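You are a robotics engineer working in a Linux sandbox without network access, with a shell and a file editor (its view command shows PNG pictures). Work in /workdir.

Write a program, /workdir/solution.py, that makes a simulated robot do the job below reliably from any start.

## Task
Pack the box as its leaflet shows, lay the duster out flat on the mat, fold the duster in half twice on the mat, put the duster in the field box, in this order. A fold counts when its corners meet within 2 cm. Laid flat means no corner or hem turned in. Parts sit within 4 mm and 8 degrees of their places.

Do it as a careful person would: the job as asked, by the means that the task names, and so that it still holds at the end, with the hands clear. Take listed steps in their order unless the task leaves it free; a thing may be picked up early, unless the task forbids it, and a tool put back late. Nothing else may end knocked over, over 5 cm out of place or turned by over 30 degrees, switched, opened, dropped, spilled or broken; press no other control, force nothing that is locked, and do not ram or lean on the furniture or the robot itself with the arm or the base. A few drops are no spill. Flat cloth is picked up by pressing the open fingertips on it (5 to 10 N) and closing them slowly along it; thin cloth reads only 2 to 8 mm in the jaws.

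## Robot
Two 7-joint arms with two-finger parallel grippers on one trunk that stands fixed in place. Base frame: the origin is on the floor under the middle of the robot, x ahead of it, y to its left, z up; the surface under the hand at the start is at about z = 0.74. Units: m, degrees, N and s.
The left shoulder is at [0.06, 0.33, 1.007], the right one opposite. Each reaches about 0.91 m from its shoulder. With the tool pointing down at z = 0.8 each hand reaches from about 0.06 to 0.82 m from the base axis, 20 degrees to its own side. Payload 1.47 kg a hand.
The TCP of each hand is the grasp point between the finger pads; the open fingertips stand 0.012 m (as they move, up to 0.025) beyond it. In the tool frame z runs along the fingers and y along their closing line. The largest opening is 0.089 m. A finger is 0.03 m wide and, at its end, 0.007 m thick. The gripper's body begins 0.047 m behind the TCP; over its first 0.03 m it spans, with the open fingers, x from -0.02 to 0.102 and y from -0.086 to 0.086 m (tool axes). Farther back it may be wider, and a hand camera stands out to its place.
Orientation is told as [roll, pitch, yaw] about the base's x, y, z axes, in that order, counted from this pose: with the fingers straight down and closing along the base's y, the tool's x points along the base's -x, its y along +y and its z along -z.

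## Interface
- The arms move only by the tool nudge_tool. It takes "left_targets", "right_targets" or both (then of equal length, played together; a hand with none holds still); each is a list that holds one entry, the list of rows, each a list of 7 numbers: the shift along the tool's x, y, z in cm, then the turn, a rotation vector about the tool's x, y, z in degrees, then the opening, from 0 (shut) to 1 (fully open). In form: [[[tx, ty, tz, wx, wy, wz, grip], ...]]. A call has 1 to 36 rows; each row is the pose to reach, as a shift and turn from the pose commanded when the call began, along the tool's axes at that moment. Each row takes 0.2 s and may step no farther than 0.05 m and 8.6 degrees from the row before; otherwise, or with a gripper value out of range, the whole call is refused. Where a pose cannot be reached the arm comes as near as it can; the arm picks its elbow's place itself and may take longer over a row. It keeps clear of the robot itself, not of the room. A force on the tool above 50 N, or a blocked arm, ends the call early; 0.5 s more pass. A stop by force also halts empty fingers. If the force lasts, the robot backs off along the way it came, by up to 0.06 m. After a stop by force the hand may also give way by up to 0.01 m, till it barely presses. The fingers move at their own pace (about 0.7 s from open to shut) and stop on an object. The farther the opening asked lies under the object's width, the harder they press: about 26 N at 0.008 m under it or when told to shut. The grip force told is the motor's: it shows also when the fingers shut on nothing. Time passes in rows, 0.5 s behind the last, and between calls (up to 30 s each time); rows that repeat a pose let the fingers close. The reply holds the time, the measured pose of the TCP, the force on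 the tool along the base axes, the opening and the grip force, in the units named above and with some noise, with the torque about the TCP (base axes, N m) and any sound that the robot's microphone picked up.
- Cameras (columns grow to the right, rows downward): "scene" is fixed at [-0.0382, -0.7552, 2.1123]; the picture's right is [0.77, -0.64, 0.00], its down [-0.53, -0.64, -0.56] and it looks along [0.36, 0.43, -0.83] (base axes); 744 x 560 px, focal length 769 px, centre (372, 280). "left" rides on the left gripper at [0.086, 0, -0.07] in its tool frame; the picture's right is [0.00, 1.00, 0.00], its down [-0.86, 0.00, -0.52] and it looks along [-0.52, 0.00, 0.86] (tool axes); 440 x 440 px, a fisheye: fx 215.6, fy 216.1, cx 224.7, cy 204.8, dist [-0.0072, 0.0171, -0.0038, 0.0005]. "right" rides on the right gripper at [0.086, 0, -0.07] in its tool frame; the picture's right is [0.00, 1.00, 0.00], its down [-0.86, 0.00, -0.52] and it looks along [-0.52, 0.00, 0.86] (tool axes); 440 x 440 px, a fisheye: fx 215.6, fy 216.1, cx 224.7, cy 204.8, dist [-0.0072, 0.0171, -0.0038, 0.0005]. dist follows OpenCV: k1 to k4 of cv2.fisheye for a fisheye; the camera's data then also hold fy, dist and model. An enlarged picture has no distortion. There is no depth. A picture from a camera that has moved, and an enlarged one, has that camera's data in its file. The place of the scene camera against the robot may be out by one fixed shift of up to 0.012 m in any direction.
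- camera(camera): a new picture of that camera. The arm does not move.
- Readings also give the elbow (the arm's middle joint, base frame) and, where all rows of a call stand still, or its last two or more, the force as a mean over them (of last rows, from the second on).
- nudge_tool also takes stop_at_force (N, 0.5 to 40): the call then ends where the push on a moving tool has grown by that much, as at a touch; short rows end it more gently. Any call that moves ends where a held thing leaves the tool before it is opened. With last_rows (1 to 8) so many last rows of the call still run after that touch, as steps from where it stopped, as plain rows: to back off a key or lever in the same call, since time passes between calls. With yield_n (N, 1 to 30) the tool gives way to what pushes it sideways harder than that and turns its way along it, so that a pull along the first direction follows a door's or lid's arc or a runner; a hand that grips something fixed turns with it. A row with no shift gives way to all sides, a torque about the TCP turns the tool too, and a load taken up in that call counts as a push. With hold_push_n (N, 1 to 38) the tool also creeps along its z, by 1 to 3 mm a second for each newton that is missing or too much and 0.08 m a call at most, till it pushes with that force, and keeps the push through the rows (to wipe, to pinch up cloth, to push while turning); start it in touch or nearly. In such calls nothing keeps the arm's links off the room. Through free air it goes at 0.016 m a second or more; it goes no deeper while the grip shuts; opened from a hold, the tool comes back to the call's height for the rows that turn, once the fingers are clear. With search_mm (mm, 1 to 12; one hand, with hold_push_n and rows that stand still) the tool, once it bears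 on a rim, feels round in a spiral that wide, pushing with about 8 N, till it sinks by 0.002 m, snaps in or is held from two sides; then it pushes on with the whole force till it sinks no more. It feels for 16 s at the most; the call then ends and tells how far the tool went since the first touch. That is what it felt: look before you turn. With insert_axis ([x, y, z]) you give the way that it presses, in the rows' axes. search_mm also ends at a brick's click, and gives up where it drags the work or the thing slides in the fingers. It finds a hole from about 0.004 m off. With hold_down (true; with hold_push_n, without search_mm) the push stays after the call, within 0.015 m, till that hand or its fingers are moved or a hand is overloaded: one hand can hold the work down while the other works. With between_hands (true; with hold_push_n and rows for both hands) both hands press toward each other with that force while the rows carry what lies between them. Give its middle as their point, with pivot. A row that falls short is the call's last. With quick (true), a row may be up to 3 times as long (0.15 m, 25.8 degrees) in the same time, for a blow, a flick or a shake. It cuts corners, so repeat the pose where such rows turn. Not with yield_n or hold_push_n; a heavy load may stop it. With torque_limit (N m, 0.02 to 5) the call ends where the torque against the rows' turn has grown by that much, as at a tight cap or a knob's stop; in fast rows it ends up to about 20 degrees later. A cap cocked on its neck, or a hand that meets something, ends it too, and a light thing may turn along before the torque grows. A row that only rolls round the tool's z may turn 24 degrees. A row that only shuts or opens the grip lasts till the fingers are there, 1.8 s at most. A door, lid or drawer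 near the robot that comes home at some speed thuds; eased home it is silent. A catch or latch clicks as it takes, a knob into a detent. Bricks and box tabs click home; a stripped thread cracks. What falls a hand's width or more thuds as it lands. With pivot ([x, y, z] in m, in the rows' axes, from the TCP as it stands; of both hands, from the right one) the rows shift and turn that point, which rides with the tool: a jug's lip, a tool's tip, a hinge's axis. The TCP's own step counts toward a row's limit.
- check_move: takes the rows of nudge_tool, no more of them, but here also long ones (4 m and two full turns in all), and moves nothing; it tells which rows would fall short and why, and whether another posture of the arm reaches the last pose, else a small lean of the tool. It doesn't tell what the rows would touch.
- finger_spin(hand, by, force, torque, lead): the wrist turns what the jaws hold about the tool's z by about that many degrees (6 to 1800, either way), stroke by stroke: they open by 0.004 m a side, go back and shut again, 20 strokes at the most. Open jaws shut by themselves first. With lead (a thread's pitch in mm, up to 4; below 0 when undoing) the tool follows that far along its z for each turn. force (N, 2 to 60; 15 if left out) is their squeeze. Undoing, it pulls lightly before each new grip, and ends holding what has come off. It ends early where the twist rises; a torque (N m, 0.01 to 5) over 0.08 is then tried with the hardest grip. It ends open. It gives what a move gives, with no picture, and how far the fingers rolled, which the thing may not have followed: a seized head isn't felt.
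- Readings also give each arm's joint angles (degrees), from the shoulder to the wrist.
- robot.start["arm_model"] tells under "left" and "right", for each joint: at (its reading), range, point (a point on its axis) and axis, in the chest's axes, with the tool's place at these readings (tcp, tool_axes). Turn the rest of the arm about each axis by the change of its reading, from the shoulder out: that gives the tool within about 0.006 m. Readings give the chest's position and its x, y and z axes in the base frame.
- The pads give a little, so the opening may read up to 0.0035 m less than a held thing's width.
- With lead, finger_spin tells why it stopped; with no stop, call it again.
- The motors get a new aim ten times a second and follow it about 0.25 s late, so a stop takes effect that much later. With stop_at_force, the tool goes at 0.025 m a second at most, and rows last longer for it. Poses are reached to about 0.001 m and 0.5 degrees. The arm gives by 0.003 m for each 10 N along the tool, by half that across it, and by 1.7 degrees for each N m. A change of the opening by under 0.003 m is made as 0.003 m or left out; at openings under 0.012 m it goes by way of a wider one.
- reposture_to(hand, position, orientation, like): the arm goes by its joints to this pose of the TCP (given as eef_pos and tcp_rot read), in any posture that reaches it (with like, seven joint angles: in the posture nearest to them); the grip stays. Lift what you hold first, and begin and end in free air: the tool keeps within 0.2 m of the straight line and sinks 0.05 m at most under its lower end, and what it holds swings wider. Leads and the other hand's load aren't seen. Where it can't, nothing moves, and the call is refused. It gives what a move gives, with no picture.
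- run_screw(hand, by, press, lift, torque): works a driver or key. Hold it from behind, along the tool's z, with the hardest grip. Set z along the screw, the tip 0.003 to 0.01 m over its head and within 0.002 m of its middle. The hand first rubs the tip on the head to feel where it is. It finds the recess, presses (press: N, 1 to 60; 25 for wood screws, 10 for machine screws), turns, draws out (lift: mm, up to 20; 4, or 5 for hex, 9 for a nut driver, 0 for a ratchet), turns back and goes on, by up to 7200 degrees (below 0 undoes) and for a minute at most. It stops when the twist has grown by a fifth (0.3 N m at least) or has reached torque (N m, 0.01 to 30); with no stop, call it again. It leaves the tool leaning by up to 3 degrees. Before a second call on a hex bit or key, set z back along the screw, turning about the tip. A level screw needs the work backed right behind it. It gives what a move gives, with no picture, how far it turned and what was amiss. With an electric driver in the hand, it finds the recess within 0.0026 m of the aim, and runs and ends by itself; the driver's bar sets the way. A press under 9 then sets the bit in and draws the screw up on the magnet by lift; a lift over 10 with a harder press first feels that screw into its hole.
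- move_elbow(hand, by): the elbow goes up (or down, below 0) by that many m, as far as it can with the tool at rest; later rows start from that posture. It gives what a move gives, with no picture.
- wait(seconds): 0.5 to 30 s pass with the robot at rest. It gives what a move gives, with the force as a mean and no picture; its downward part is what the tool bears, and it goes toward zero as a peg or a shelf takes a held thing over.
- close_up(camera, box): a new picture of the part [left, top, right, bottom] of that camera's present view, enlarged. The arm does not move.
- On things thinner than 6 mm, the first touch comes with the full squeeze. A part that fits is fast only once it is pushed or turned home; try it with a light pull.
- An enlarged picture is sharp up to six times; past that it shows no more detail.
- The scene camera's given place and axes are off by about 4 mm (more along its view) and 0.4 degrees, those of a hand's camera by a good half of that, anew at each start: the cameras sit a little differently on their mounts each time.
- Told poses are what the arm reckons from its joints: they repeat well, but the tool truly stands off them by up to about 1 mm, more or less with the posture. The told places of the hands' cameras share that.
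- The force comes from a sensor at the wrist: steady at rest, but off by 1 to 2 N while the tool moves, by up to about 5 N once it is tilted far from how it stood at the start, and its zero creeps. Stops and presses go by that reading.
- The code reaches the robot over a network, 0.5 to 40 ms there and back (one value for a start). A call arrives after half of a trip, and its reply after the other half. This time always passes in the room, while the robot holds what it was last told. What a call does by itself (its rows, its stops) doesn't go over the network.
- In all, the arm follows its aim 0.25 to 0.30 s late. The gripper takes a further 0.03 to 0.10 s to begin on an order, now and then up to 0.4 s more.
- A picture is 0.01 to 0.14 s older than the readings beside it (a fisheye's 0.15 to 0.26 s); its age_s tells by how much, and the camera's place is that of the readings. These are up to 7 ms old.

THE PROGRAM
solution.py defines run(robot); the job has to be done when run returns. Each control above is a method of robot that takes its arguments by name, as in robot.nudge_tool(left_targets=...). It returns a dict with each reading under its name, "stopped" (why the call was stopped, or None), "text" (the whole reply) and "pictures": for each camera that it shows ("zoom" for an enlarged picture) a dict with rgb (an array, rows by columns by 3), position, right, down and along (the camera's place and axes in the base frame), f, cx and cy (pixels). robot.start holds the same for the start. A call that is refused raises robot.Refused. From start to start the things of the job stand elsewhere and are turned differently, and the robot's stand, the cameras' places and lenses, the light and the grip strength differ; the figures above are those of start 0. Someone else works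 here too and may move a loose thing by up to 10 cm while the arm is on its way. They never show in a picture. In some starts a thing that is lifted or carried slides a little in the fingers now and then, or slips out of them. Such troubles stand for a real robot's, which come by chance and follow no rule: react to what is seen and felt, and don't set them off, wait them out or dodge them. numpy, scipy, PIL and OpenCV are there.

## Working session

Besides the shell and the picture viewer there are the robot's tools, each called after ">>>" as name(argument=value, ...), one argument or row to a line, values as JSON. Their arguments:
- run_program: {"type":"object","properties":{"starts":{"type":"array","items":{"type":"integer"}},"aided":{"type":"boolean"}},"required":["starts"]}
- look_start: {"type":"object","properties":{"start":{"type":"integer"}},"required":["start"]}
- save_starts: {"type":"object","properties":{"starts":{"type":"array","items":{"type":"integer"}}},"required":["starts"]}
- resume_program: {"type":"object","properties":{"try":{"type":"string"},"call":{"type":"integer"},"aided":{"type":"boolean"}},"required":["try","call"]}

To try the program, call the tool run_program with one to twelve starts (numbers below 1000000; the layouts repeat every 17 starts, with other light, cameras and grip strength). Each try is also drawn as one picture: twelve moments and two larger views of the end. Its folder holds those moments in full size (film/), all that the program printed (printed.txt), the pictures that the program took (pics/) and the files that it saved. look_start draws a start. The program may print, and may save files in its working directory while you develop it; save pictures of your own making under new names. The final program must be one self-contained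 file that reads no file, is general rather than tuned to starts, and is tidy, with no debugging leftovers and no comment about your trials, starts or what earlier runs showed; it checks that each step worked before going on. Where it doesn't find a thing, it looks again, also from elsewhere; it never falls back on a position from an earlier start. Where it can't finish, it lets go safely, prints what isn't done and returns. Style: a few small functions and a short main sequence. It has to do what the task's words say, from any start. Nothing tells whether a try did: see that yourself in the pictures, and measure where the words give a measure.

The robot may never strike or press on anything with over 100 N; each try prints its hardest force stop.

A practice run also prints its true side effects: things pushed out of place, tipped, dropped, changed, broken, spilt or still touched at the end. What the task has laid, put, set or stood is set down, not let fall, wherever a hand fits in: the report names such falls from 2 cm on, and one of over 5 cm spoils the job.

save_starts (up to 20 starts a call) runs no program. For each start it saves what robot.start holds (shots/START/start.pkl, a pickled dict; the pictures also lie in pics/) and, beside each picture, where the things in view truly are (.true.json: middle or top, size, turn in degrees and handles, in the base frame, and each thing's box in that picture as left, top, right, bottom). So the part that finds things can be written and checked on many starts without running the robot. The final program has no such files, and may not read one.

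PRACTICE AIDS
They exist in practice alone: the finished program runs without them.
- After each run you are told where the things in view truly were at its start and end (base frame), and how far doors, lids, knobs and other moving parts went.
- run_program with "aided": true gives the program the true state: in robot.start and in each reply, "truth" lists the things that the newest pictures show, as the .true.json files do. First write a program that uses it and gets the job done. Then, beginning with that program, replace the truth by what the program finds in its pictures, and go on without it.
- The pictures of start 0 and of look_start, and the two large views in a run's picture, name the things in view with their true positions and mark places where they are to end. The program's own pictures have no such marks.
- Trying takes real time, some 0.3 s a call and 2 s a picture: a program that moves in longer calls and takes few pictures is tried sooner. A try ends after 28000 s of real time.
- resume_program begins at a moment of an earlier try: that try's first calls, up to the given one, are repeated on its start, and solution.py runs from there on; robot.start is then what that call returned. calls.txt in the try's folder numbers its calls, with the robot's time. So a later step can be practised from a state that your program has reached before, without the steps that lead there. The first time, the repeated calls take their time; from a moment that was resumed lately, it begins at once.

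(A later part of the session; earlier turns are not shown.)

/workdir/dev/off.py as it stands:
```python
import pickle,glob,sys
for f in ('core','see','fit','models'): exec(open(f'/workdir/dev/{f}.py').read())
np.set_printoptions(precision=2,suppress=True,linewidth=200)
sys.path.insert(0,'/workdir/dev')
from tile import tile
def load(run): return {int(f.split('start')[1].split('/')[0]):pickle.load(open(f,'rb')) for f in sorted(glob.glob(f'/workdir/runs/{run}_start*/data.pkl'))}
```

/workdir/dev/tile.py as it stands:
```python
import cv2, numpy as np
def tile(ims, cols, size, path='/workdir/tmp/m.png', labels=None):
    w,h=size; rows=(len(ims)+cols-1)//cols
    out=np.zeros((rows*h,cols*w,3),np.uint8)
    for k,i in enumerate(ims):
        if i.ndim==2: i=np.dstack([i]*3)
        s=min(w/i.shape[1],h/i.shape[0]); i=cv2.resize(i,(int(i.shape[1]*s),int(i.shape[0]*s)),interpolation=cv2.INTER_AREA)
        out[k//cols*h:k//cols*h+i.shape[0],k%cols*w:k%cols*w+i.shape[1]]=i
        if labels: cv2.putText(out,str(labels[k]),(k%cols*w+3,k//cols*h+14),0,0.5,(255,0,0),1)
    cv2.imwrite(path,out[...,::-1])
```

```bash
cd /workdir; for s in 1 6 4; do echo == $s; grep -v '^  \[\|^  picture' runs/057_start$s/log.txt | cut -c1-230; done
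```

```text
== 1
BOX [ 374.476 -421.143] 0.13372045854073933 0.7842377260981912 [-2.395  1.982  0.406  0.148 -0.057  0.009]
SURVEY propeller tube [(0.85, [646.0, -458.0], 2)]
SURVEY glue bottle [(0.88, [562.0, -432.0], 2)]
SURVEY cell checker [(0.88, [619.0, -533.0], 120)]
SURVEY flight pack [(0.75, [571.0, -333.0], 62), (0.71, [675.0, -357.0], 37), (0.17, [619.0, -486.0], 117), (0.11, [740.0, -264.0], 131), (0.07, [560.0, -463.0], 128)]
GRIP flight pack 0 0.08 [ 0.571 -0.333  0.843 61.737  0.     0.     0.519] gap 0.0351
HOVER 0.89 [ 572.9 -334. ] 60.1 ('true-est', [-0.9, 0.0, -0.5], 'yaw', -0.1, 'tilt', 0)
GRIP flight pack 0 0.08 [ 0.573 -0.334  0.843 60.108  0.     0.     0.519] gap 0.0351
CARRY 0.903
SLOT [ 0.949 -0.622] -0.22 0.28 held ('true-est', [1.2, 0.7, 0.5], 'yaw', -0.1, 'tilt', 1) tcp [ 0.477 -0.322  0.903]
  NOTE ["stopped in row 9 (right hand): the force on the tool changed by as much as was asked; the commanded pose now lies on the row's line, as far along as t"]
short {'right': (array([ 0.476, -0.323,  0.849, 90.3  ,  0.399,  0.102,  0.293]), array([ 0.476, -0.323,  0.846, 90.134,  0.   ,  0.   ,  0.293]))}
DOWN -0.4 [-0.3 -0.1  0.7] [0.0, 0.01, 0.01]
PLACED flight pack ('true-est', [0.2, 0.7, -0.5], 'yaw', -0.1, 'tilt', 0)
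SURVEY propeller tube [(0.86, [646.0, -458.0], 1)]
SURVEY glue bottle [(0.88, [562.0, -431.0], -1)]
SURVEY cell checker [(0.91, [620.0, -533.0], 120)]
SURVEY flight pack [(0.69, [675.0, -356.0], 37), (0.08, [739.0, -266.0], 127), (0.05, [556.0, -464.0], 95)]
GRIP flight pack 0 0.08 [ 0.675 -0.356  0.843 36.836  0.     0.     0.519] gap 0.0161
HOVER 0.87 [ 676.3 -358. ] 35.7 ('true-est', [-1.3, 0.0, -0.5], 'yaw', -0.7, 'tilt', 0)
GRIP flight pack 0 0.08 [ 0.676 -0.358  0.843 35.67   0.     0.     0.519] gap 0.0161
CARRY 0.903
SLOT [ 0.557 -0.277] 0.02 0.29 held ('true-est', [0.1, -0.2, -4.5], 'yaw', -0.1, 'tilt', 0) tcp [ 0.476 -0.366  0.904]
  NOTE ["stopped in row 9 (right hand): the force on the tool changed by as much as was asked; the commanded pose now lies on the row's line, as far along as t"]
short {'right': (array([ 0.477, -0.367,  0.855, 90.3  ,  0.2  ,  0.001,  0.293]), array([ 0.476, -0.367,  0.846, 90.134,  0.   ,  0.   ,  0.293]))}
DOWN 5.2 [ 0.5  0.8 -0.5] [0.11, 0.01, -0.01]
  NOTE ['the right tool went since the first touch: [0.0002, -0.0005, -0.0004]']
SEARCH [ 0.651 -0.694  5.032] [0.5 1.8 5. ] [0.15, 0.05, -0.02]
PLACED flight pack ('true-est', [1.1, -2.2, -0.5], 'yaw', -0.1, 'tilt', 0)
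SURVEY propeller tube [(0.85, [646.0, -458.0], 12)]
SURVEY glue bottle [(0.87, [562.0, -432.0], 7)]
SURVEY cell checker [(0.93, [620.0, -534.0], 120)]
SURVEY flight pack []
GRIP glue bottle 10 0.051 [ 0.562 -0.432  0.814 16.872  0.     0.     0.474] gap 0.0106
HOVER 0.95 [ 562.6 -432.2] -1.4 ('true-est', [-0.6, 0.2, 0.0], 'yaw', 0, 'tilt', 0)
GRIP glue bottle 20 0.051 [ 0.563 -0.432  0.814 18.629  0.     0.     0.474] gap 0.011
CARRY 0.874
SLOT [ 0.49  -0.636] 0.27 0.28 held ('true-est', [-0.1, -0.1, 1.0], 'yaw', 0, 'tilt', 0) tcp [ 0.476 -0.416  0.875]
  NOTE ["stopped in row 9 (right hand): the force on the tool changed by as much as was asked; the commanded pose now lies on the row's line, as far along as t"]
short {'right': (array([ 0.477, -0.416,  0.82 , 89.9  ,  0.1  , -0.   ,  0.293]), array([ 0.476, -0.416,  0.817, 90.134,  0.   ,  0.   ,  0.293]))}
DOWN -0.6 [-0.2 -0.2  0.5] [-0.04, -0.03, 0.0]
PLACED glue bottle ('true-est', [0.9, -0.1, 0.0], 'yaw', 0, 'tilt', 0)
SURVEY propeller tube [(0.85, [646.0, -458.0], 0)]
SURVEY glue bottle []
SURVEY cell checker [(0.92, [620.0, -533.0], 120)]
SURVEY flight pack []
GRIP propeller tube 90 0.108 [ 0.646 -0.458  0.871 90.236  0.     0.     0.541] gap 0.0393
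HOVER 0.95 [ 646.4 -458.2] 1.8 ('true-est', [-0.4, 0.2, -0.5], 'yaw', 0, 'tilt', 0)
GRIP propeller tube 90 0.108 [ 0.646 -0.458  0.871 91.795  0.     0.     0.541] gap 0.039
CARRY 0.931
SLOT [ 0.309 -0.72 ] 0.09 0.28 held ('true-est', [-0.2, 0.1, 1.5], 'yaw', 0, 'tilt', 1) tcp [ 0.477 -0.47   0.932]
  NOTE ["stopped in row 9 (right hand): the force on the tool changed by as much as was asked; the commanded pose now lies on the row's line, as far along as t"]
short {'right': (array([ 0.476, -0.47 ,  0.877, 90.3  ,  0.201, -0.199,  0.361]), array([ 0.476, -0.47 ,  0.874, 90.134,  0.   ,  0.   ,  0.361]))}
DOWN -0.3 [0.  0.1 0. ] [-0.01, -0.03, 0.0]
PLACED propeller tube ('true-est', [-1.2, 0.1, -0.5], 'yaw', 0, 'tilt', 0)
SURVEY propeller tube []
SURVEY glue bottle []
SURVEY cell checker [(0.91, [619.0, -534.0], 120)]
SURVEY flight pack []
GRIP cell checker 180 0.053 [  0.619  -0.534   0.815 299.885   0.      0.      0.676] gap 0.0443
HOVER 0.98 [ 619.3 -533.4] 119.8 ('true-est', [-0.3, 0.4, 0.0], 'yaw', 0.2, 'tilt', 0)
GRIP cell checker 180 0.053 [  0.619  -0.533   0.815 299.776   0.      0.      0.676] gap 0.0443
CARRY 0.875
SLOT [-0.304  0.123] 0.01 0.1 held ('true-est', [-1.3, 0.2, -17.0], 'yaw', -0.1, 'tilt', 2) tcp [ 0.476 -0.52   0.875]
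  NOTE ["stopped in row 8 (right hand): the force on the tool changed by as much as was asked; the commanded pose now lies on the row's line, as far along as t"]
short {'right': (array([ 0.476, -0.519,  0.833, 90.   ,  0.2  ,  0.1  ,  0.451]), array([ 0.476, -0.52 ,  0.818, 90.134,  0.   ,  0.   ,  0.451]))}
DOWN 12.2 [0.  0.4 0.1] [-0.01, 0.01, 0.0]
  NOTE ['the right tool went since the first touch: [0.0005, 0.0, -0.0009]']
SEARCH [ 0.693  0.306 11.06 ] [-1.2 -0.2  8.5] [0.0, -0.11, -0.02]
PLACED cell checker ('true-est', [0.7, 0.2, -6.0], 'yaw', 1.9, 'tilt', 0)
== 6
BOX [ 374.616 -419.978] -0.10210994476302852 0.7073889926292046 [ 1.949  0.154 -1.387  0.033  0.267  0.128]
SURVEY propeller tube [(0.83, [648.0, -460.0], 20)]
SURVEY glue bottle [(0.87, [684.0, -541.0], 0)]
SURVEY cell checker [(0.93, [676.0, -315.0], -124)]
SURVEY flight pack [(0.73, [562.0, -308.0], 50), (0.69, [556.0, -391.0], 65), (0.09, [620.0, -492.0], 85)]
GRIP flight pack 0 0.08 [ 0.556 -0.391  0.843 65.15   0.     0.     0.519] gap 0.0161
HOVER 0.87 [ 556.9 -392.8] 63.9 ('true-est', [-0.9, -0.2, -0.5], 'yaw', 1.1, 'tilt', 0)
GRIP flight pack 0 0.08 [ 0.557 -0.393  0.843 63.874  0.     0.     0.519] gap 0.0161
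CARRY 0.903
SLOT [ 0.493 -0.936] -0.25 0.27 held ('true-est', [-0.4, -0.0, -0.5], 'yaw', 0.1, 'tilt', 1) tcp [ 0.476 -0.323  0.903]
  NOTE ["stopped in row 3 (right hand): the force on the tool changed by as much as was asked; the commanded pose now lies on the row's line, as far along as t"]
short {'right': (array([ 0.477, -0.321,  0.883, 90.   ,  0.2  , -0.1  ,  0.293]), array([ 0.476, -0.322,  0.846, 89.898,  0.   ,  0.   ,  0.293]))}
DOWN 34.2 [ 0.3 -0.2 -0.3] [0.0, -0.05, 0.0]
  NOTE ['the right tool went since the first touch: [0.0012, -0.0025, -0.0335]', 'stopped in row 3 (right hand): it sank and bears again, or is held from two sides; the commanded pose is now the measured one']
SEARCH [ 2.309 -1.941  0.632] [ 0.  -0.5 -1.9] [0.07, 0.01, 0.0]
PLACED flight pack ('true-est', [-0.4, -1.0, -0.5], 'yaw', 0.1, 'tilt', 0)
SURVEY propeller tube [(0.83, [648.0, -460.0], 20)]
SURVEY glue bottle [(0.88, [684.0, -541.0], 5)]
SURVEY cell checker [(0.94, [676.0, -315.0], -124)]
SURVEY flight pack [(0.71, [562.0, -308.0], 50), (0.09, [622.0, -489.0], 0)]
GRIP flight pack 0 0.08 [ 0.562 -0.308  0.843 50.113  0.     0.     0.519] gap 0.0289
HOVER 0.88 [ 563.2 -310.4] 47.7 ('true-est', [-0.2, 0.4, -0.5], 'yaw', 1.3, 'tilt', 0)
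GRIP flight pack 0 0.08 [ 0.563 -0.31   0.843 47.703  0.     0.     0.519] gap 0.0302
CARRY 0.973
SLOT [ 0.407 -0.764] -0.09 0.29 held ('true-est', [-0.3, 0.1, 0.5], 'yaw', 0.1, 'tilt', 0) tcp [ 0.476 -0.366  0.903]
  NOTE ["stopped in row 4 (right hand): the force on the tool changed by as much as was asked; the commanded pose now lies on the row's line, as far along as t"]
short {'right': (array([ 0.477, -0.366,  0.883, 90.   , -0.   , -0.1  ,  0.293]), array([ 0.476, -0.366,  0.846, 89.898,  0.   ,  0.   ,  0.293]))}
DOWN 33.7 [-0.7 -0.5  0.1] [0.04, -0.04, 0.0]
  NOTE ['the right tool went since the first touch: [0.0008, -0.0025, -0.0336]', 'stopped in row 3 (right hand): it sank and bears again, or is held from two sides; the commanded pose is now the measured one']
SEARCH [ 1.187 -2.641 -0.068] [ 0.1 -0.2 -1.7] [0.02, -0.01, 0.0]
PLACED flight pack ('true-est', [0.7, -1.9, -0.5], 'yaw', 0.1, 'tilt', 0)
SURVEY propeller tube [(0.83, [648.0, -460.0], 4)]
SURVEY glue bottle [(0.88, [684.0, -541.0], -16)]
SURVEY cell checker [(0.93, [676.0, -315.0], -124)]
SURVEY flight pack []
GRIP glue bottle 110 0.046 [ 0.684 -0.541  0.809 93.585  0.     0.     0.474] gap 0.0407
HOVER 0.94 [ 685.5 -542.7] -3.3 ('true-est', [0.5, 0.7, 0.0], 'yaw', 0, 'tilt', 0)
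GRIP glue bottle 90 0.046 [ 0.686 -0.543  0.809 86.659  0.     0.     0.474] gap 0.0375
CARRY 0.959
SLOT [ 0.826 -1.398] -0.25 0.26 held ('true-est', [-0.2, 0.2, 1.0], 'yaw', 0, 'tilt', 0) tcp [ 0.476 -0.415  0.87 ]
  NOTE ["stopped in row 9 (right hand): the force on the tool changed by as much as was asked; the commanded pose now lies on the row's line, as far along as t"]
short {'right': (array([ 0.476, -0.416,  0.815, 89.7  ,  0.099, -0.201,  0.293]), array([ 0.476, -0.415,  0.812, 89.898,  0.   ,  0.   ,  0.293]))}
DOWN -0.2 [ 0.5 -0.9  0.3] [-0.04, 0.0, 0.0]
PLACED glue bottle ('true-est', [-0.2, -0.8, 0.0], 'yaw', 0, 'tilt', 0)
SURVEY propeller tube [(0.82, [648.0, -461.0], 21)]
SURVEY glue bottle []
SURVEY cell checker [(0.93, [676.0, -315.0], -124)]
SURVEY flight pack []
GRIP propeller tube 70 0.108 [ 0.648 -0.461  0.871 90.558  0.     0.     0.541] gap 0.0702
HOVER 0.92 [ 649.8 -460.5] 4.6 ('true-est', [-0.8, -0.5, -0.5], 'yaw', 0, 'tilt', 0)
GRIP propeller tube 90 0.108 [ 0.65  -0.461  0.871 94.594  0.     0.     0.541] gap 0.0705
CARRY 0.931
  NOTE ['stopped in row 7 (right hand): the held thing left the tool; the commanded pose is now the measured one']
short {'right': (array([ 0.537, -0.466,  0.93 , 91.7  ,  0.6  ,  0.018,  0.361]), array([ 0.476, -0.469,  0.931, 89.898,  0.   ,  0.   ,  0.361]))}
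Traceback (most recent call last):
  File "solution.py", line 1341, in run
    _run(robot)
    ~~~~^^^^^^^
  File "solution.py", line 1335, in run
    Packer(arms).pack()
    ~~~~~~~~~~~~~~~~~^^
  File "solution.py", line 876, in pack
    self.insert(grip, index)
    ~~~~~~~~~~~^^^^^^^^^^^^^
  File "solution.py", line 832, in insert
    self.carry(grip, self.target(grip, index) + above)
    ~~~~~~~~~~^^^^^^^^^^^^^^^^^^^^^^^^^^^^^^^^^^^^^^^^
  File "solution.py", line 816, in carry
    raise Trouble('the part left the jaws')
<run_path>.Trouble: the part left the jaws

== 4
BOX [ 374.239 -421.588] 0.01831172092315772 0.7344961240310077 [ 1.553  0.485  0.67  -0.227  0.078  0.014]
SURVEY propeller tube [(0.88, [656.0, -305.0], -1)]
SURVEY glue bottle [(0.89, [648.0, -498.0], -1)]
SURVEY cell checker [(0.83, [581.0, -487.0], 131)]
SURVEY flight pack [(0.78, [629.0, -392.0], 90), (0.72, [572.0, -399.0], 104), (0.22, [629.0, -359.0], 49), (0.06, [903.0, -303.0], 161)]
GRIP flight pack 90 0.08 [  0.629  -0.392   0.844 179.744   0.      0.      0.406] gap 0.0156
HOVER 0.94 [ 630.5 -392.7] 89.9 ('true-est', [-1.5, 0.7, -0.5], 'yaw', 0.1, 'tilt', 0)
GRIP flight pack 0 0.09 [ 0.63  -0.393  0.853 89.856  0.     0.     0.519] gap 0.0041
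HOVER 0.88 [ 629.3 -393.3] 89.9 ('true-est', [-0.3, 1.3, -0.5], 'yaw', 0.1, 'tilt', 0)
GRIP flight pack 90 0.08 [  0.629  -0.393   0.844 179.892   0.      0.      0.406] gap 0.0156
HOVER 0.94 [ 630.2 -392.4] 89.8 ('true-est', [-1.2, 0.4, -0.5], 'yaw', 0.2, 'tilt', 0)
GRIP flight pack 90 0.08 [  0.63   -0.392   0.844 179.831   0.      0.      0.406] gap 0.0156
CARRY 0.969
  NOTE ["stopped in row 5 (right hand): the force on the tool changed by as much as was asked; the commanded pose now lies on the row's line, as far along as t"]
short {'right': (array([ 0.375, -0.182,  0.844, 90.   ,  0.1  , -0.3  ,  0.18 ]), array([ 0.374, -0.182,  0.84 , 90.018,  0.   ,  0.   ,  0.18 ]))}
ASIDE 0.1 [ 0.2 -0.3 -1.6]
GRIP flight pack 180 0.08 [  0.374  -0.182   0.843 180.018   0.      0.      0.519] gap 0.0886
HOVER 0.89 [ 375.8 -182.2] 0.3 ('true-est', [-0.8, 0.2, -0.5], 'yaw', -0.3, 'tilt', 0)
GRIP flight pack 180 0.08 [  0.376  -0.182   0.843 180.274   0.      0.      0.519] gap 0.0877
CARRY 0.903
SLOT [ 0.306 -0.995] -0.08 0.27 held ('true-est', [0.2, -0.6, -0.5], 'yaw', -0.0, 'tilt', 0) tcp [ 0.476 -0.324  0.903]
  NOTE ["stopped in row 9 (right hand): the force on the tool changed by as much as was asked; the commanded pose now lies on the row's line, as far along as t"]
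short {'right': (array([ 0.476, -0.323,  0.849, 90.4  , -0.097, -0.401,  0.293]), array([ 0.476, -0.323,  0.846, 90.018,  0.   ,  0.   ,  0.293]))}
DOWN -0.2 [0.  0.  0.2] [0.01, 0.02, 0.0]
PLACED flight pack ('true-est', [0.2, -0.6, -0.5], 'yaw', -0.0, 'tilt', 0)
SURVEY propeller tube [(0.89, [656.0, -305.0], -1)]
SURVEY glue bottle [(0.89, [648.0, -498.0], 1)]
SURVEY cell checker [(0.84, [581.0, -487.0], 131)]
SURVEY flight pack [(0.72, [572.0, -399.0], 104), (0.2, [629.0, -361.0], 173), (0.07, [896.0, -325.0], 110), (0.07, [906.0, -242.0], 120), (0.07, [906.0, -302.0], 139)]
GRIP flight pack 0 0.08 [  0.572  -0.399   0.843 104.053   0.      0.      0.519] gap 0.0272
HOVER 0.88 [ 572.6 -400.2] 104.2 ('true-est', [0.4, 1.2, -0.5], 'yaw', -0.2, 'tilt', 0)
GRIP flight pack 0 0.08 [  0.573  -0.4     0.843 104.24    0.      0.      0.519] gap 0.0285
CARRY 0.903
SLOT [ 0.226 -0.703] 0.01 0.28 held ('true-est', [0.2, -0.5, 0.5], 'yaw', -0.0, 'tilt', 0) tcp [ 0.476 -0.369  0.903]
  NOTE ["stopped in row 9 (right hand): the force on the tool changed by as much as was asked; the commanded pose now lies on the row's line, as far along as t"]
short {'right': (array([ 0.476, -0.368,  0.849, 89.8  ,  0.2  , -0.001,  0.293]), array([ 0.476, -0.367,  0.846, 90.018,  0.   ,  0.   ,  0.293]))}
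DOWN -0.4 [-0.2  0.1 -1.5] [-0.02, -0.02, 0.0]
PLACED flight pack ('true-est', [0.2, 0.5, -0.5], 'yaw', -0.0, 'tilt', 0)
SURVEY propeller tube [(0.89, [656.0, -305.0], -1)]
SURVEY glue bottle [(0.89, [649.0, -497.0], 1)]
SURVEY cell checker [(0.83, [581.0, -487.0], 132)]
SURVEY flight pack []
GRIP glue bottle 120 0.046 [  0.649  -0.497   0.809 120.953   0.      0.      0.474] gap 0.0174
HOVER 0.95 [ 649.6 -500.3] 0.8 ('true-est', [-0.6, 2.3, 0.0], 'yaw', 0, 'tilt', 0)
GRIP glue bottle 110 0.046 [  0.65   -0.5     0.809 110.801   0.      0.      0.474] gap 0.0135
CARRY 0.899
SLOT [ 0.115 -0.895] -0.03 0.26 held ('true-est', [-0.8, 2.6, 0.0], 'yaw', 0, 'tilt', 0) tcp [ 0.475 -0.416  0.87 ]
  NOTE ["stopped in row 9 (right hand): the force on the tool changed by as much as was asked; the commanded pose now lies on the row's line, as far along as t"]
short {'right': (array([ 0.476, -0.418,  0.815, 89.7  ,  0.1  , -0.001,  0.293]), array([ 0.476, -0.417,  0.812, 90.018,  0.   ,  0.   ,  0.293]))}
DOWN -0.1 [ 0.2 -0.7  0.6] [-0.1, -0.01, 0.01]
PLACED glue bottle ('true-est', [0.2, 1.6, 0.0], 'yaw', 0, 'tilt', 0)
SURVEY propeller tube [(0.89, [656.0, -306.0], -1)]
SURVEY glue bottle []
SURVEY cell checker [(0.83, [580.0, -487.0], 131)]
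SURVEY flight pack []
GRIP propeller tube 90 0.108 [ 0.656 -0.306  0.871 89.111  0.     0.     0.541] gap 0.0748
HOVER 0.94 [ 657.  -307.3] -4.9 ('true-est', [0.0, 0.3, -0.5], 'yaw', 0, 'tilt', 0)
GRIP propeller tube 90 0.108 [ 0.657 -0.307  0.871 85.114  0.     0.     0.541] gap 0.074
CARRY 0.991
SLOT [ 0.281 -0.522] -0.0 0.26 held ('true-est', [-0.9, 0.8, -1.5], 'yaw', 0, 'tilt', 0) tcp [ 0.475 -0.47   0.93 ]
  NOTE ["stopped in row 9 (right hand): the force on the tool changed by as much as was asked; the commanded pose now lies on the row's line, as far along as t"]
short {'right': (array([ 0.477, -0.471,  0.877, 90.299,  0.299,  0.202,  0.361]), array([ 0.476, -0.471,  0.874, 90.018,  0.   ,  0.   ,  0.361]))}
DOWN -0.0 [-0.2  0.   0.7] [-0.02, -0.03, -0.01]
PLACED propeller tube ('true-est', [0.1, 1.8, -0.5], 'yaw', 0, 'tilt', 0)
SURVEY propeller tube []
SURVEY glue bottle []
SURVEY cell checker [(0.82, [580.0, -488.0], 132)]
SURVEY flight pack []
GRIP cell checker 0 0.053 [  0.58   -0.488   0.815 131.506   0.      0.      0.676] gap 0.0238
HOVER 0.78 [ 581.6 -488.7] -49.2 ('true-est', [0.4, 0.7, 0.0], 'yaw', -179.8, 'tilt', 0)
GRIP cell checker 180 0.053 [  0.582  -0.489   0.815 130.84    0.      0.      0.676] gap 0.0247
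CARRY 0.92
SLOT [-0.106 -1.541] 0.04 0.2 held ('true-est', [-0.9, -0.1, -1.0], 'yaw', 180.0, 'tilt', 0) tcp [ 0.475 -0.521  0.875]
  NOTE ["stopped in row 9 (right hand): the force on the tool changed by as much as was asked; the commanded pose now lies on the row's line, as far along as t"]
short {'right': (array([ 0.475, -0.521,  0.822, 90.   ,  0.1  , -0.   ,  0.451]), array([ 0.476, -0.521,  0.818, 90.018,  0.   ,  0.   ,  0.451]))}
DOWN 0.9 [-0.2 -0.4  0.7] [0.06, 0.01, 0.01]
PLACED cell checker ('true-est', [-0.9, -0.1, 0.0], 'yaw', 180.0, 'tilt', 0)
```

```bash
cd /workdir; cat > dev/t_keep.py <<'E'
exec(open('/workdir/dev/off.py').read())
import re
run=sys.argv[1]; D=load(run); S=[int(v) for v in sys.argv[2].split(',')] if sys.argv[2]!='all' else list(D)
ims=[];L=[]
for s in S:
    for i,k in enumerate(D[s]):
        if re.search(sys.argv[3],f"{i}:{k['name']}"): ims.append(k['pic']['rgb']); L.append(f"{s} {i}:{k['name']} {k['time']}")
n=int(sys.argv[4]) if len(sys.argv)>4 else 5; w=int(sys.argv[5]) if len(sys.argv)>5 else 330
tile(ims,n,(w,w),labels=L)
E
python3 dev/t_keep.py 057 1,4 'slot|held' 5 340
```

```text
(no output)
```

View /workdir/tmp/m.png

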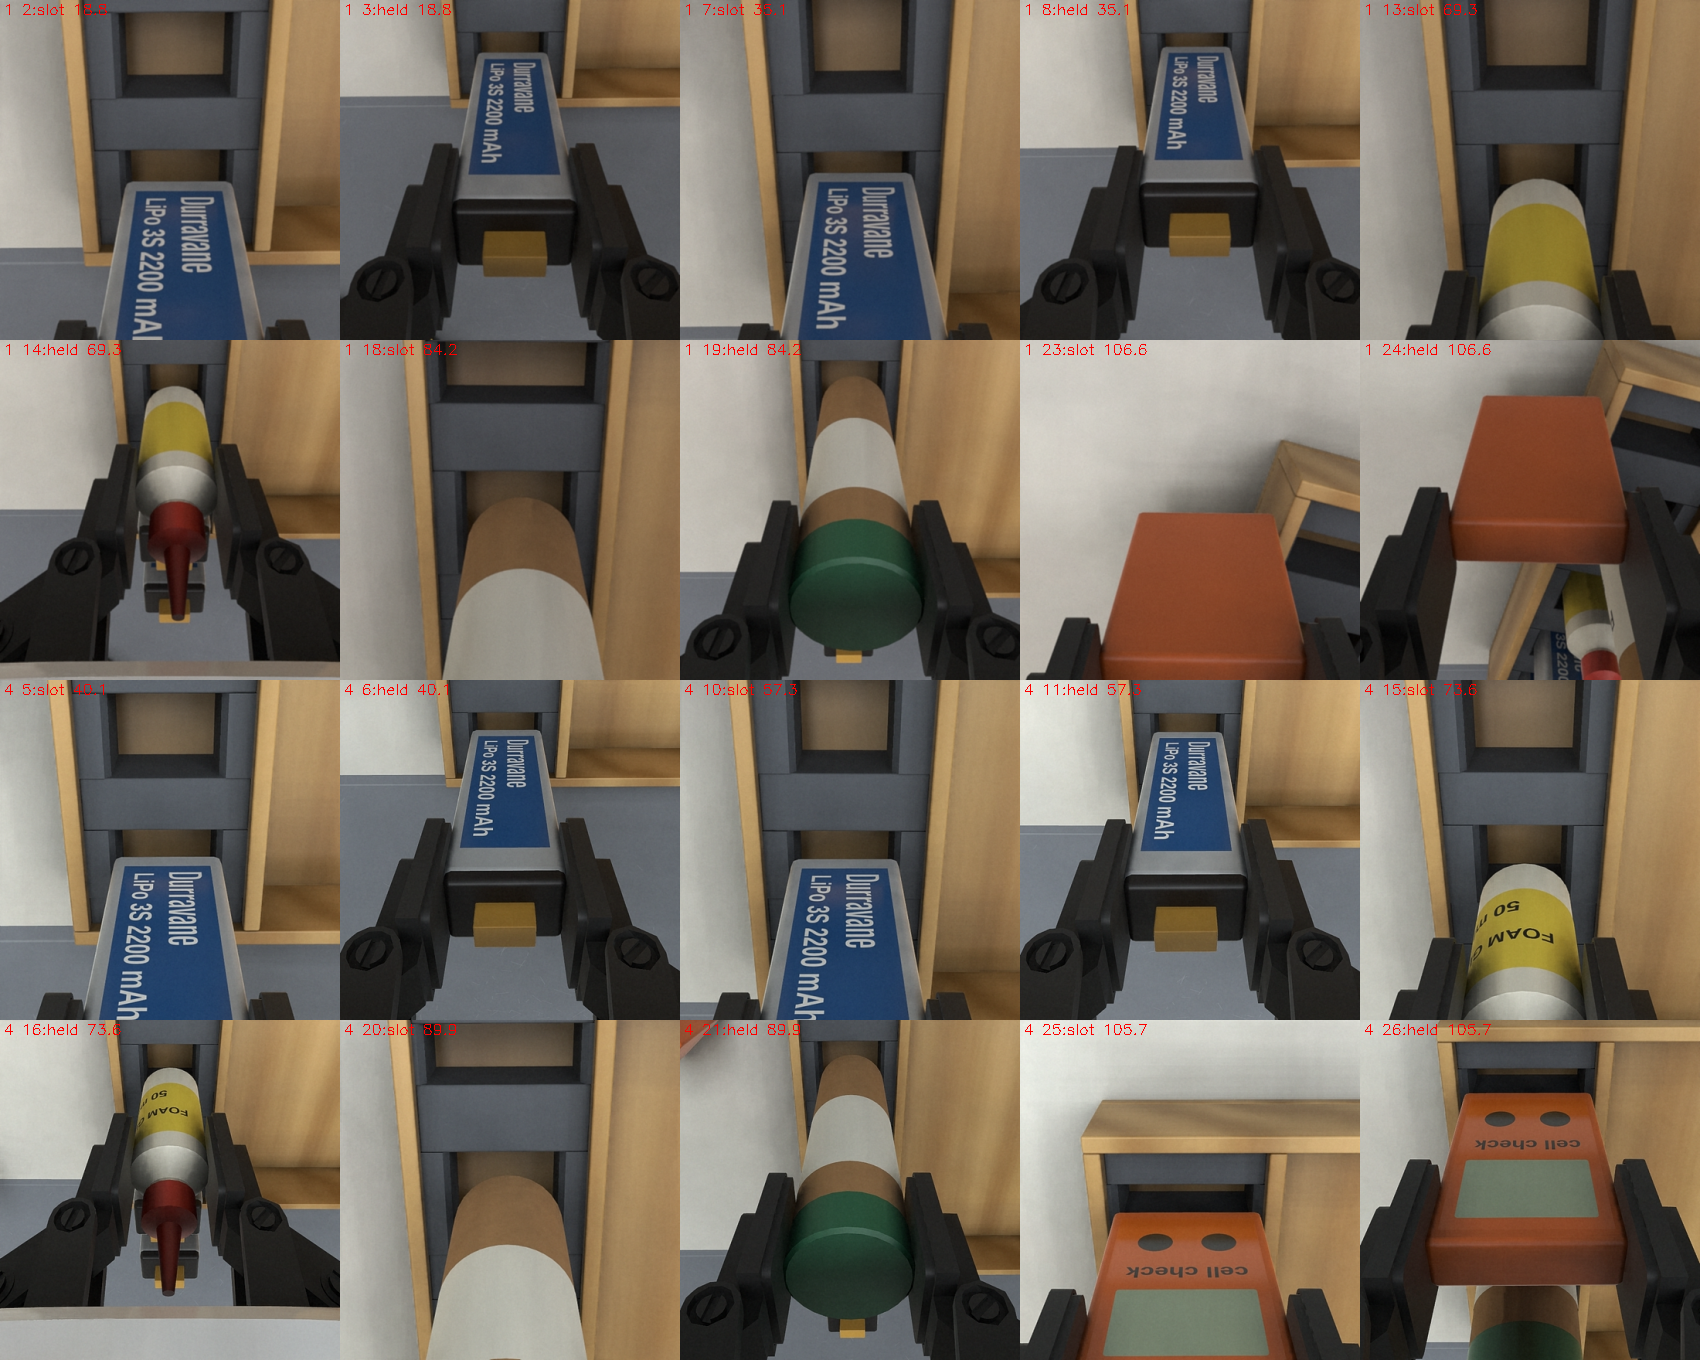

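```bash
cd /workdir; grep -A6 'CARRY 0.875' runs/057_start1/log.txt | cut -c1-260; grep -B4 -A2 'CARRY 0.931' runs/057_start6/log.txt | cut -c1-260; grep -B3 -A2 'SEARCH' runs/057_start6/log.txt | cut -c1-150; tail -5 runs/057_start6/calls.txt | cut -c1-300; python3 dev/t_keep.py 057 1,4 'hover|placed' 6 280
```

```text
CARRY 0.875
  [163s sim 104.0] 25 rows l [0.3838, 0.0786, 1.0568] [0.1, -0.1, -0.2] F [0.0, 0.0, 0.2] w 0.0887 e [0.05, 0.34, 1.3] q7 -142 | r [0.5072, -0.5221, 0.8747] [0.0, 0.6, 135.1] F [1.6, -0.4, 0.4] w 0.0479 e [0.16, -0.36, 1.29] q7 20
  [169s sim 106.6] 10 rows l [0.3839, 0.0785, 1.0568] [0.1, -0.1, -0.2] F [0.2, 0.0, 0.3] w 0.0887 e [0.05, 0.34, 1.3] q7 -142 | r [0.4764, -0.5204, 0.875] [0.4, -0.3, 90.5] F [0.7, -0.1, -0.6] w 0.0479 e [0.13, -0.36, 1.29] q7 64
  picture TRUTH [[0.542, 0.159, 0.741], [0.497, 0.099, 0.747], [0.696, -0.058, 0.741], [0.589, 0.12, 0.749]] open 0.2 top 0.812
  picture TRUTH [[0.542, 0.159, 0.741], [0.497, 0.099, 0.747], [0.696, -0.058, 0.741], [0.589, 0.12, 0.749]] open 0.2 top 0.812
SLOT [-0.304  0.123] 0.01 0.1 held ('true-est', [-1.3, 0.2, -17.0], 'yaw', -0.1, 'tilt', 2) tcp [ 0.476 -0.52   0.875]
  [173s sim 107.6] 2 rows l [0.3838, 0.0785, 1.0568] [0.1, -0.1, -0.2] F [0.2, 0.0, 0.3] w 0.0887 e [0.05, 0.34, 1.3] q7 -142 | r [0.4759, -0.5203, 0.861] [0.1, 0.3, 89.7] F [0.1, 0.0, -0.3] w 0.0479 e [0.14, -0.36, 1.29] q7 65
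HOVER 0.92 [ 649.8 -460.5] 4.6 ('true-est', [-0.8, -0.5, -0.5], 'yaw', 0, 'tilt', 0)
GRIP propeller tube 90 0.108 [ 0.65  -0.461  0.871 94.594  0.     0.     0.541] gap 0.0705
  [124s sim 73.1] 3 rows l [0.3832, 0.0788, 1.0543] [0.0, 0.0, -0.1] F [0.1, -0.4, 0.4] w 0.0888 e [0.05, 0.34, 1.3] q7 -142 | r [0.6497, -0.4611, 0.8715] [0.0, 0.1, 94.4] F [-0.3, -0.3, 0.3] w 0.0483 e [0.25, -0.37, 1.23] q7 72
  [125s sim 74.6] 3 rows l [0.3834, 0.0788, 1.0543] [0.0, 0.0, -0.1] F [0.3, -0.5, 0.2] w 0.0888 e [0.05, 0.34, 1.3] q7 -142 | r [0.65, -0.4602, 0.8707] [0.0, 0.1, 94.6] F [-0.2, 0.0, -0.1] w 0.0356 e [0.25, -0.37, 1.23] q7 72
CARRY 0.931
  [128s sim 76.3] 12 rows l [0.3835, 0.0787, 1.0544] [0.0, 0.0, -0.1] F [0.2, -0.7, 0.1] w 0.0888 e [0.05, 0.34, 1.3] q7 -142 | r [0.537, -0.4663, 0.9305] [-0.6, 0.0, 91.7] F [-0.2, -0.2, 0.1] w 0.0324 e [0.14, -0.35, 1.29] q7 72
  NOTE ['stopped in row 7 (right hand): the held thing left the tool; the commanded pose is now the measured one']
  picture TRUTH [[0.598, 0.089, 0.741], [0.559, 0.022, 0.747], [0.758, -0.084, 0.763], [0.623, 0.066, 0.781]] open 0.18 top 0.808
  [45s sim 27.0] 3 rows l [0.3834, 0.0787, 1.0542] [0.0, 0.0, -0.1] F [0.1, -0.3, 0.2] w 0.0888 e [0.05, 0.34, 1.3] q7 -142 | r [0.4787, -0.3239, 0.84
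  NOTE ['the right tool went since the first touch: [0.0012, -0.0025, -0.0335]', 'stopped in row 3 (right hand): it sank and bears again, or is held f
SEARCH [ 2.309 -1.941  0.632] [ 0.  -0.5 -1.9] [0.07, 0.01, 0.0]
  [47s sim 27.9] 1 rows l [0.3834, 0.0788, 1.0543] [0.0, 0.0, -0.1] F [0.1, -0.3, 0.2] w 0.0888 e [0.05, 0.34, 1.3] q7 -142 | r [0.479, -0.3238, 0.849
  [48s sim 29.3] 4 rows l [0.3834, 0.0787, 1.0543] [0.0, 0.0, -0.1] F [-0.1, -0.4, 0.2] w 0.0888 e [0.05, 0.34, 1.3] q7 -142 | r [0.4787, -0.3237, 0.9
--
  picture TRUTH [[0.598, 0.089, 0.741], [0.559, 0.022, 0.747], [0.758, -0.084, 0.763], [0.623, 0.066, 0.781]] open 0.18 top 0.808
  [86s sim 48.7] 3 rows l [0.3835, 0.0787, 1.0542] [0.0, 0.0, -0.1] F [0.3, -0.2, -0.1] w 0.0888 e [0.05, 0.34, 1.3] q7 -142 | r [0.4775, -0.3687, 0.8
  NOTE ['the right tool went since the first touch: [0.0008, -0.0025, -0.0336]', 'stopped in row 3 (right hand): it sank and bears again, or is held f
SEARCH [ 1.187 -2.641 -0.068] [ 0.1 -0.2 -1.7] [0.02, -0.01, 0.0]
  [88s sim 49.7] 1 rows l [0.3834, 0.0788, 1.0543] [0.0, 0.0, -0.1] F [0.1, -0.3, -0.1] w 0.0888 e [0.05, 0.34, 1.3] q7 -142 | r [0.4779, -0.3687, 0.8
  [90s sim 51.0] 4 rows l [0.3834, 0.0787, 1.0543] [0.0, 0.0, -0.1] F [0.2, -0.3, -0.1] w 0.0888 e [0.05, 0.34, 1.3] q7 -142 | r [0.4778, -0.3689, 0.9
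57 71.8 s nudge_tool
58 71.8 s close_up
59 73.1 s nudge_tool
60 74.6 s nudge_tool
61 76.3 s nudge_tool
```

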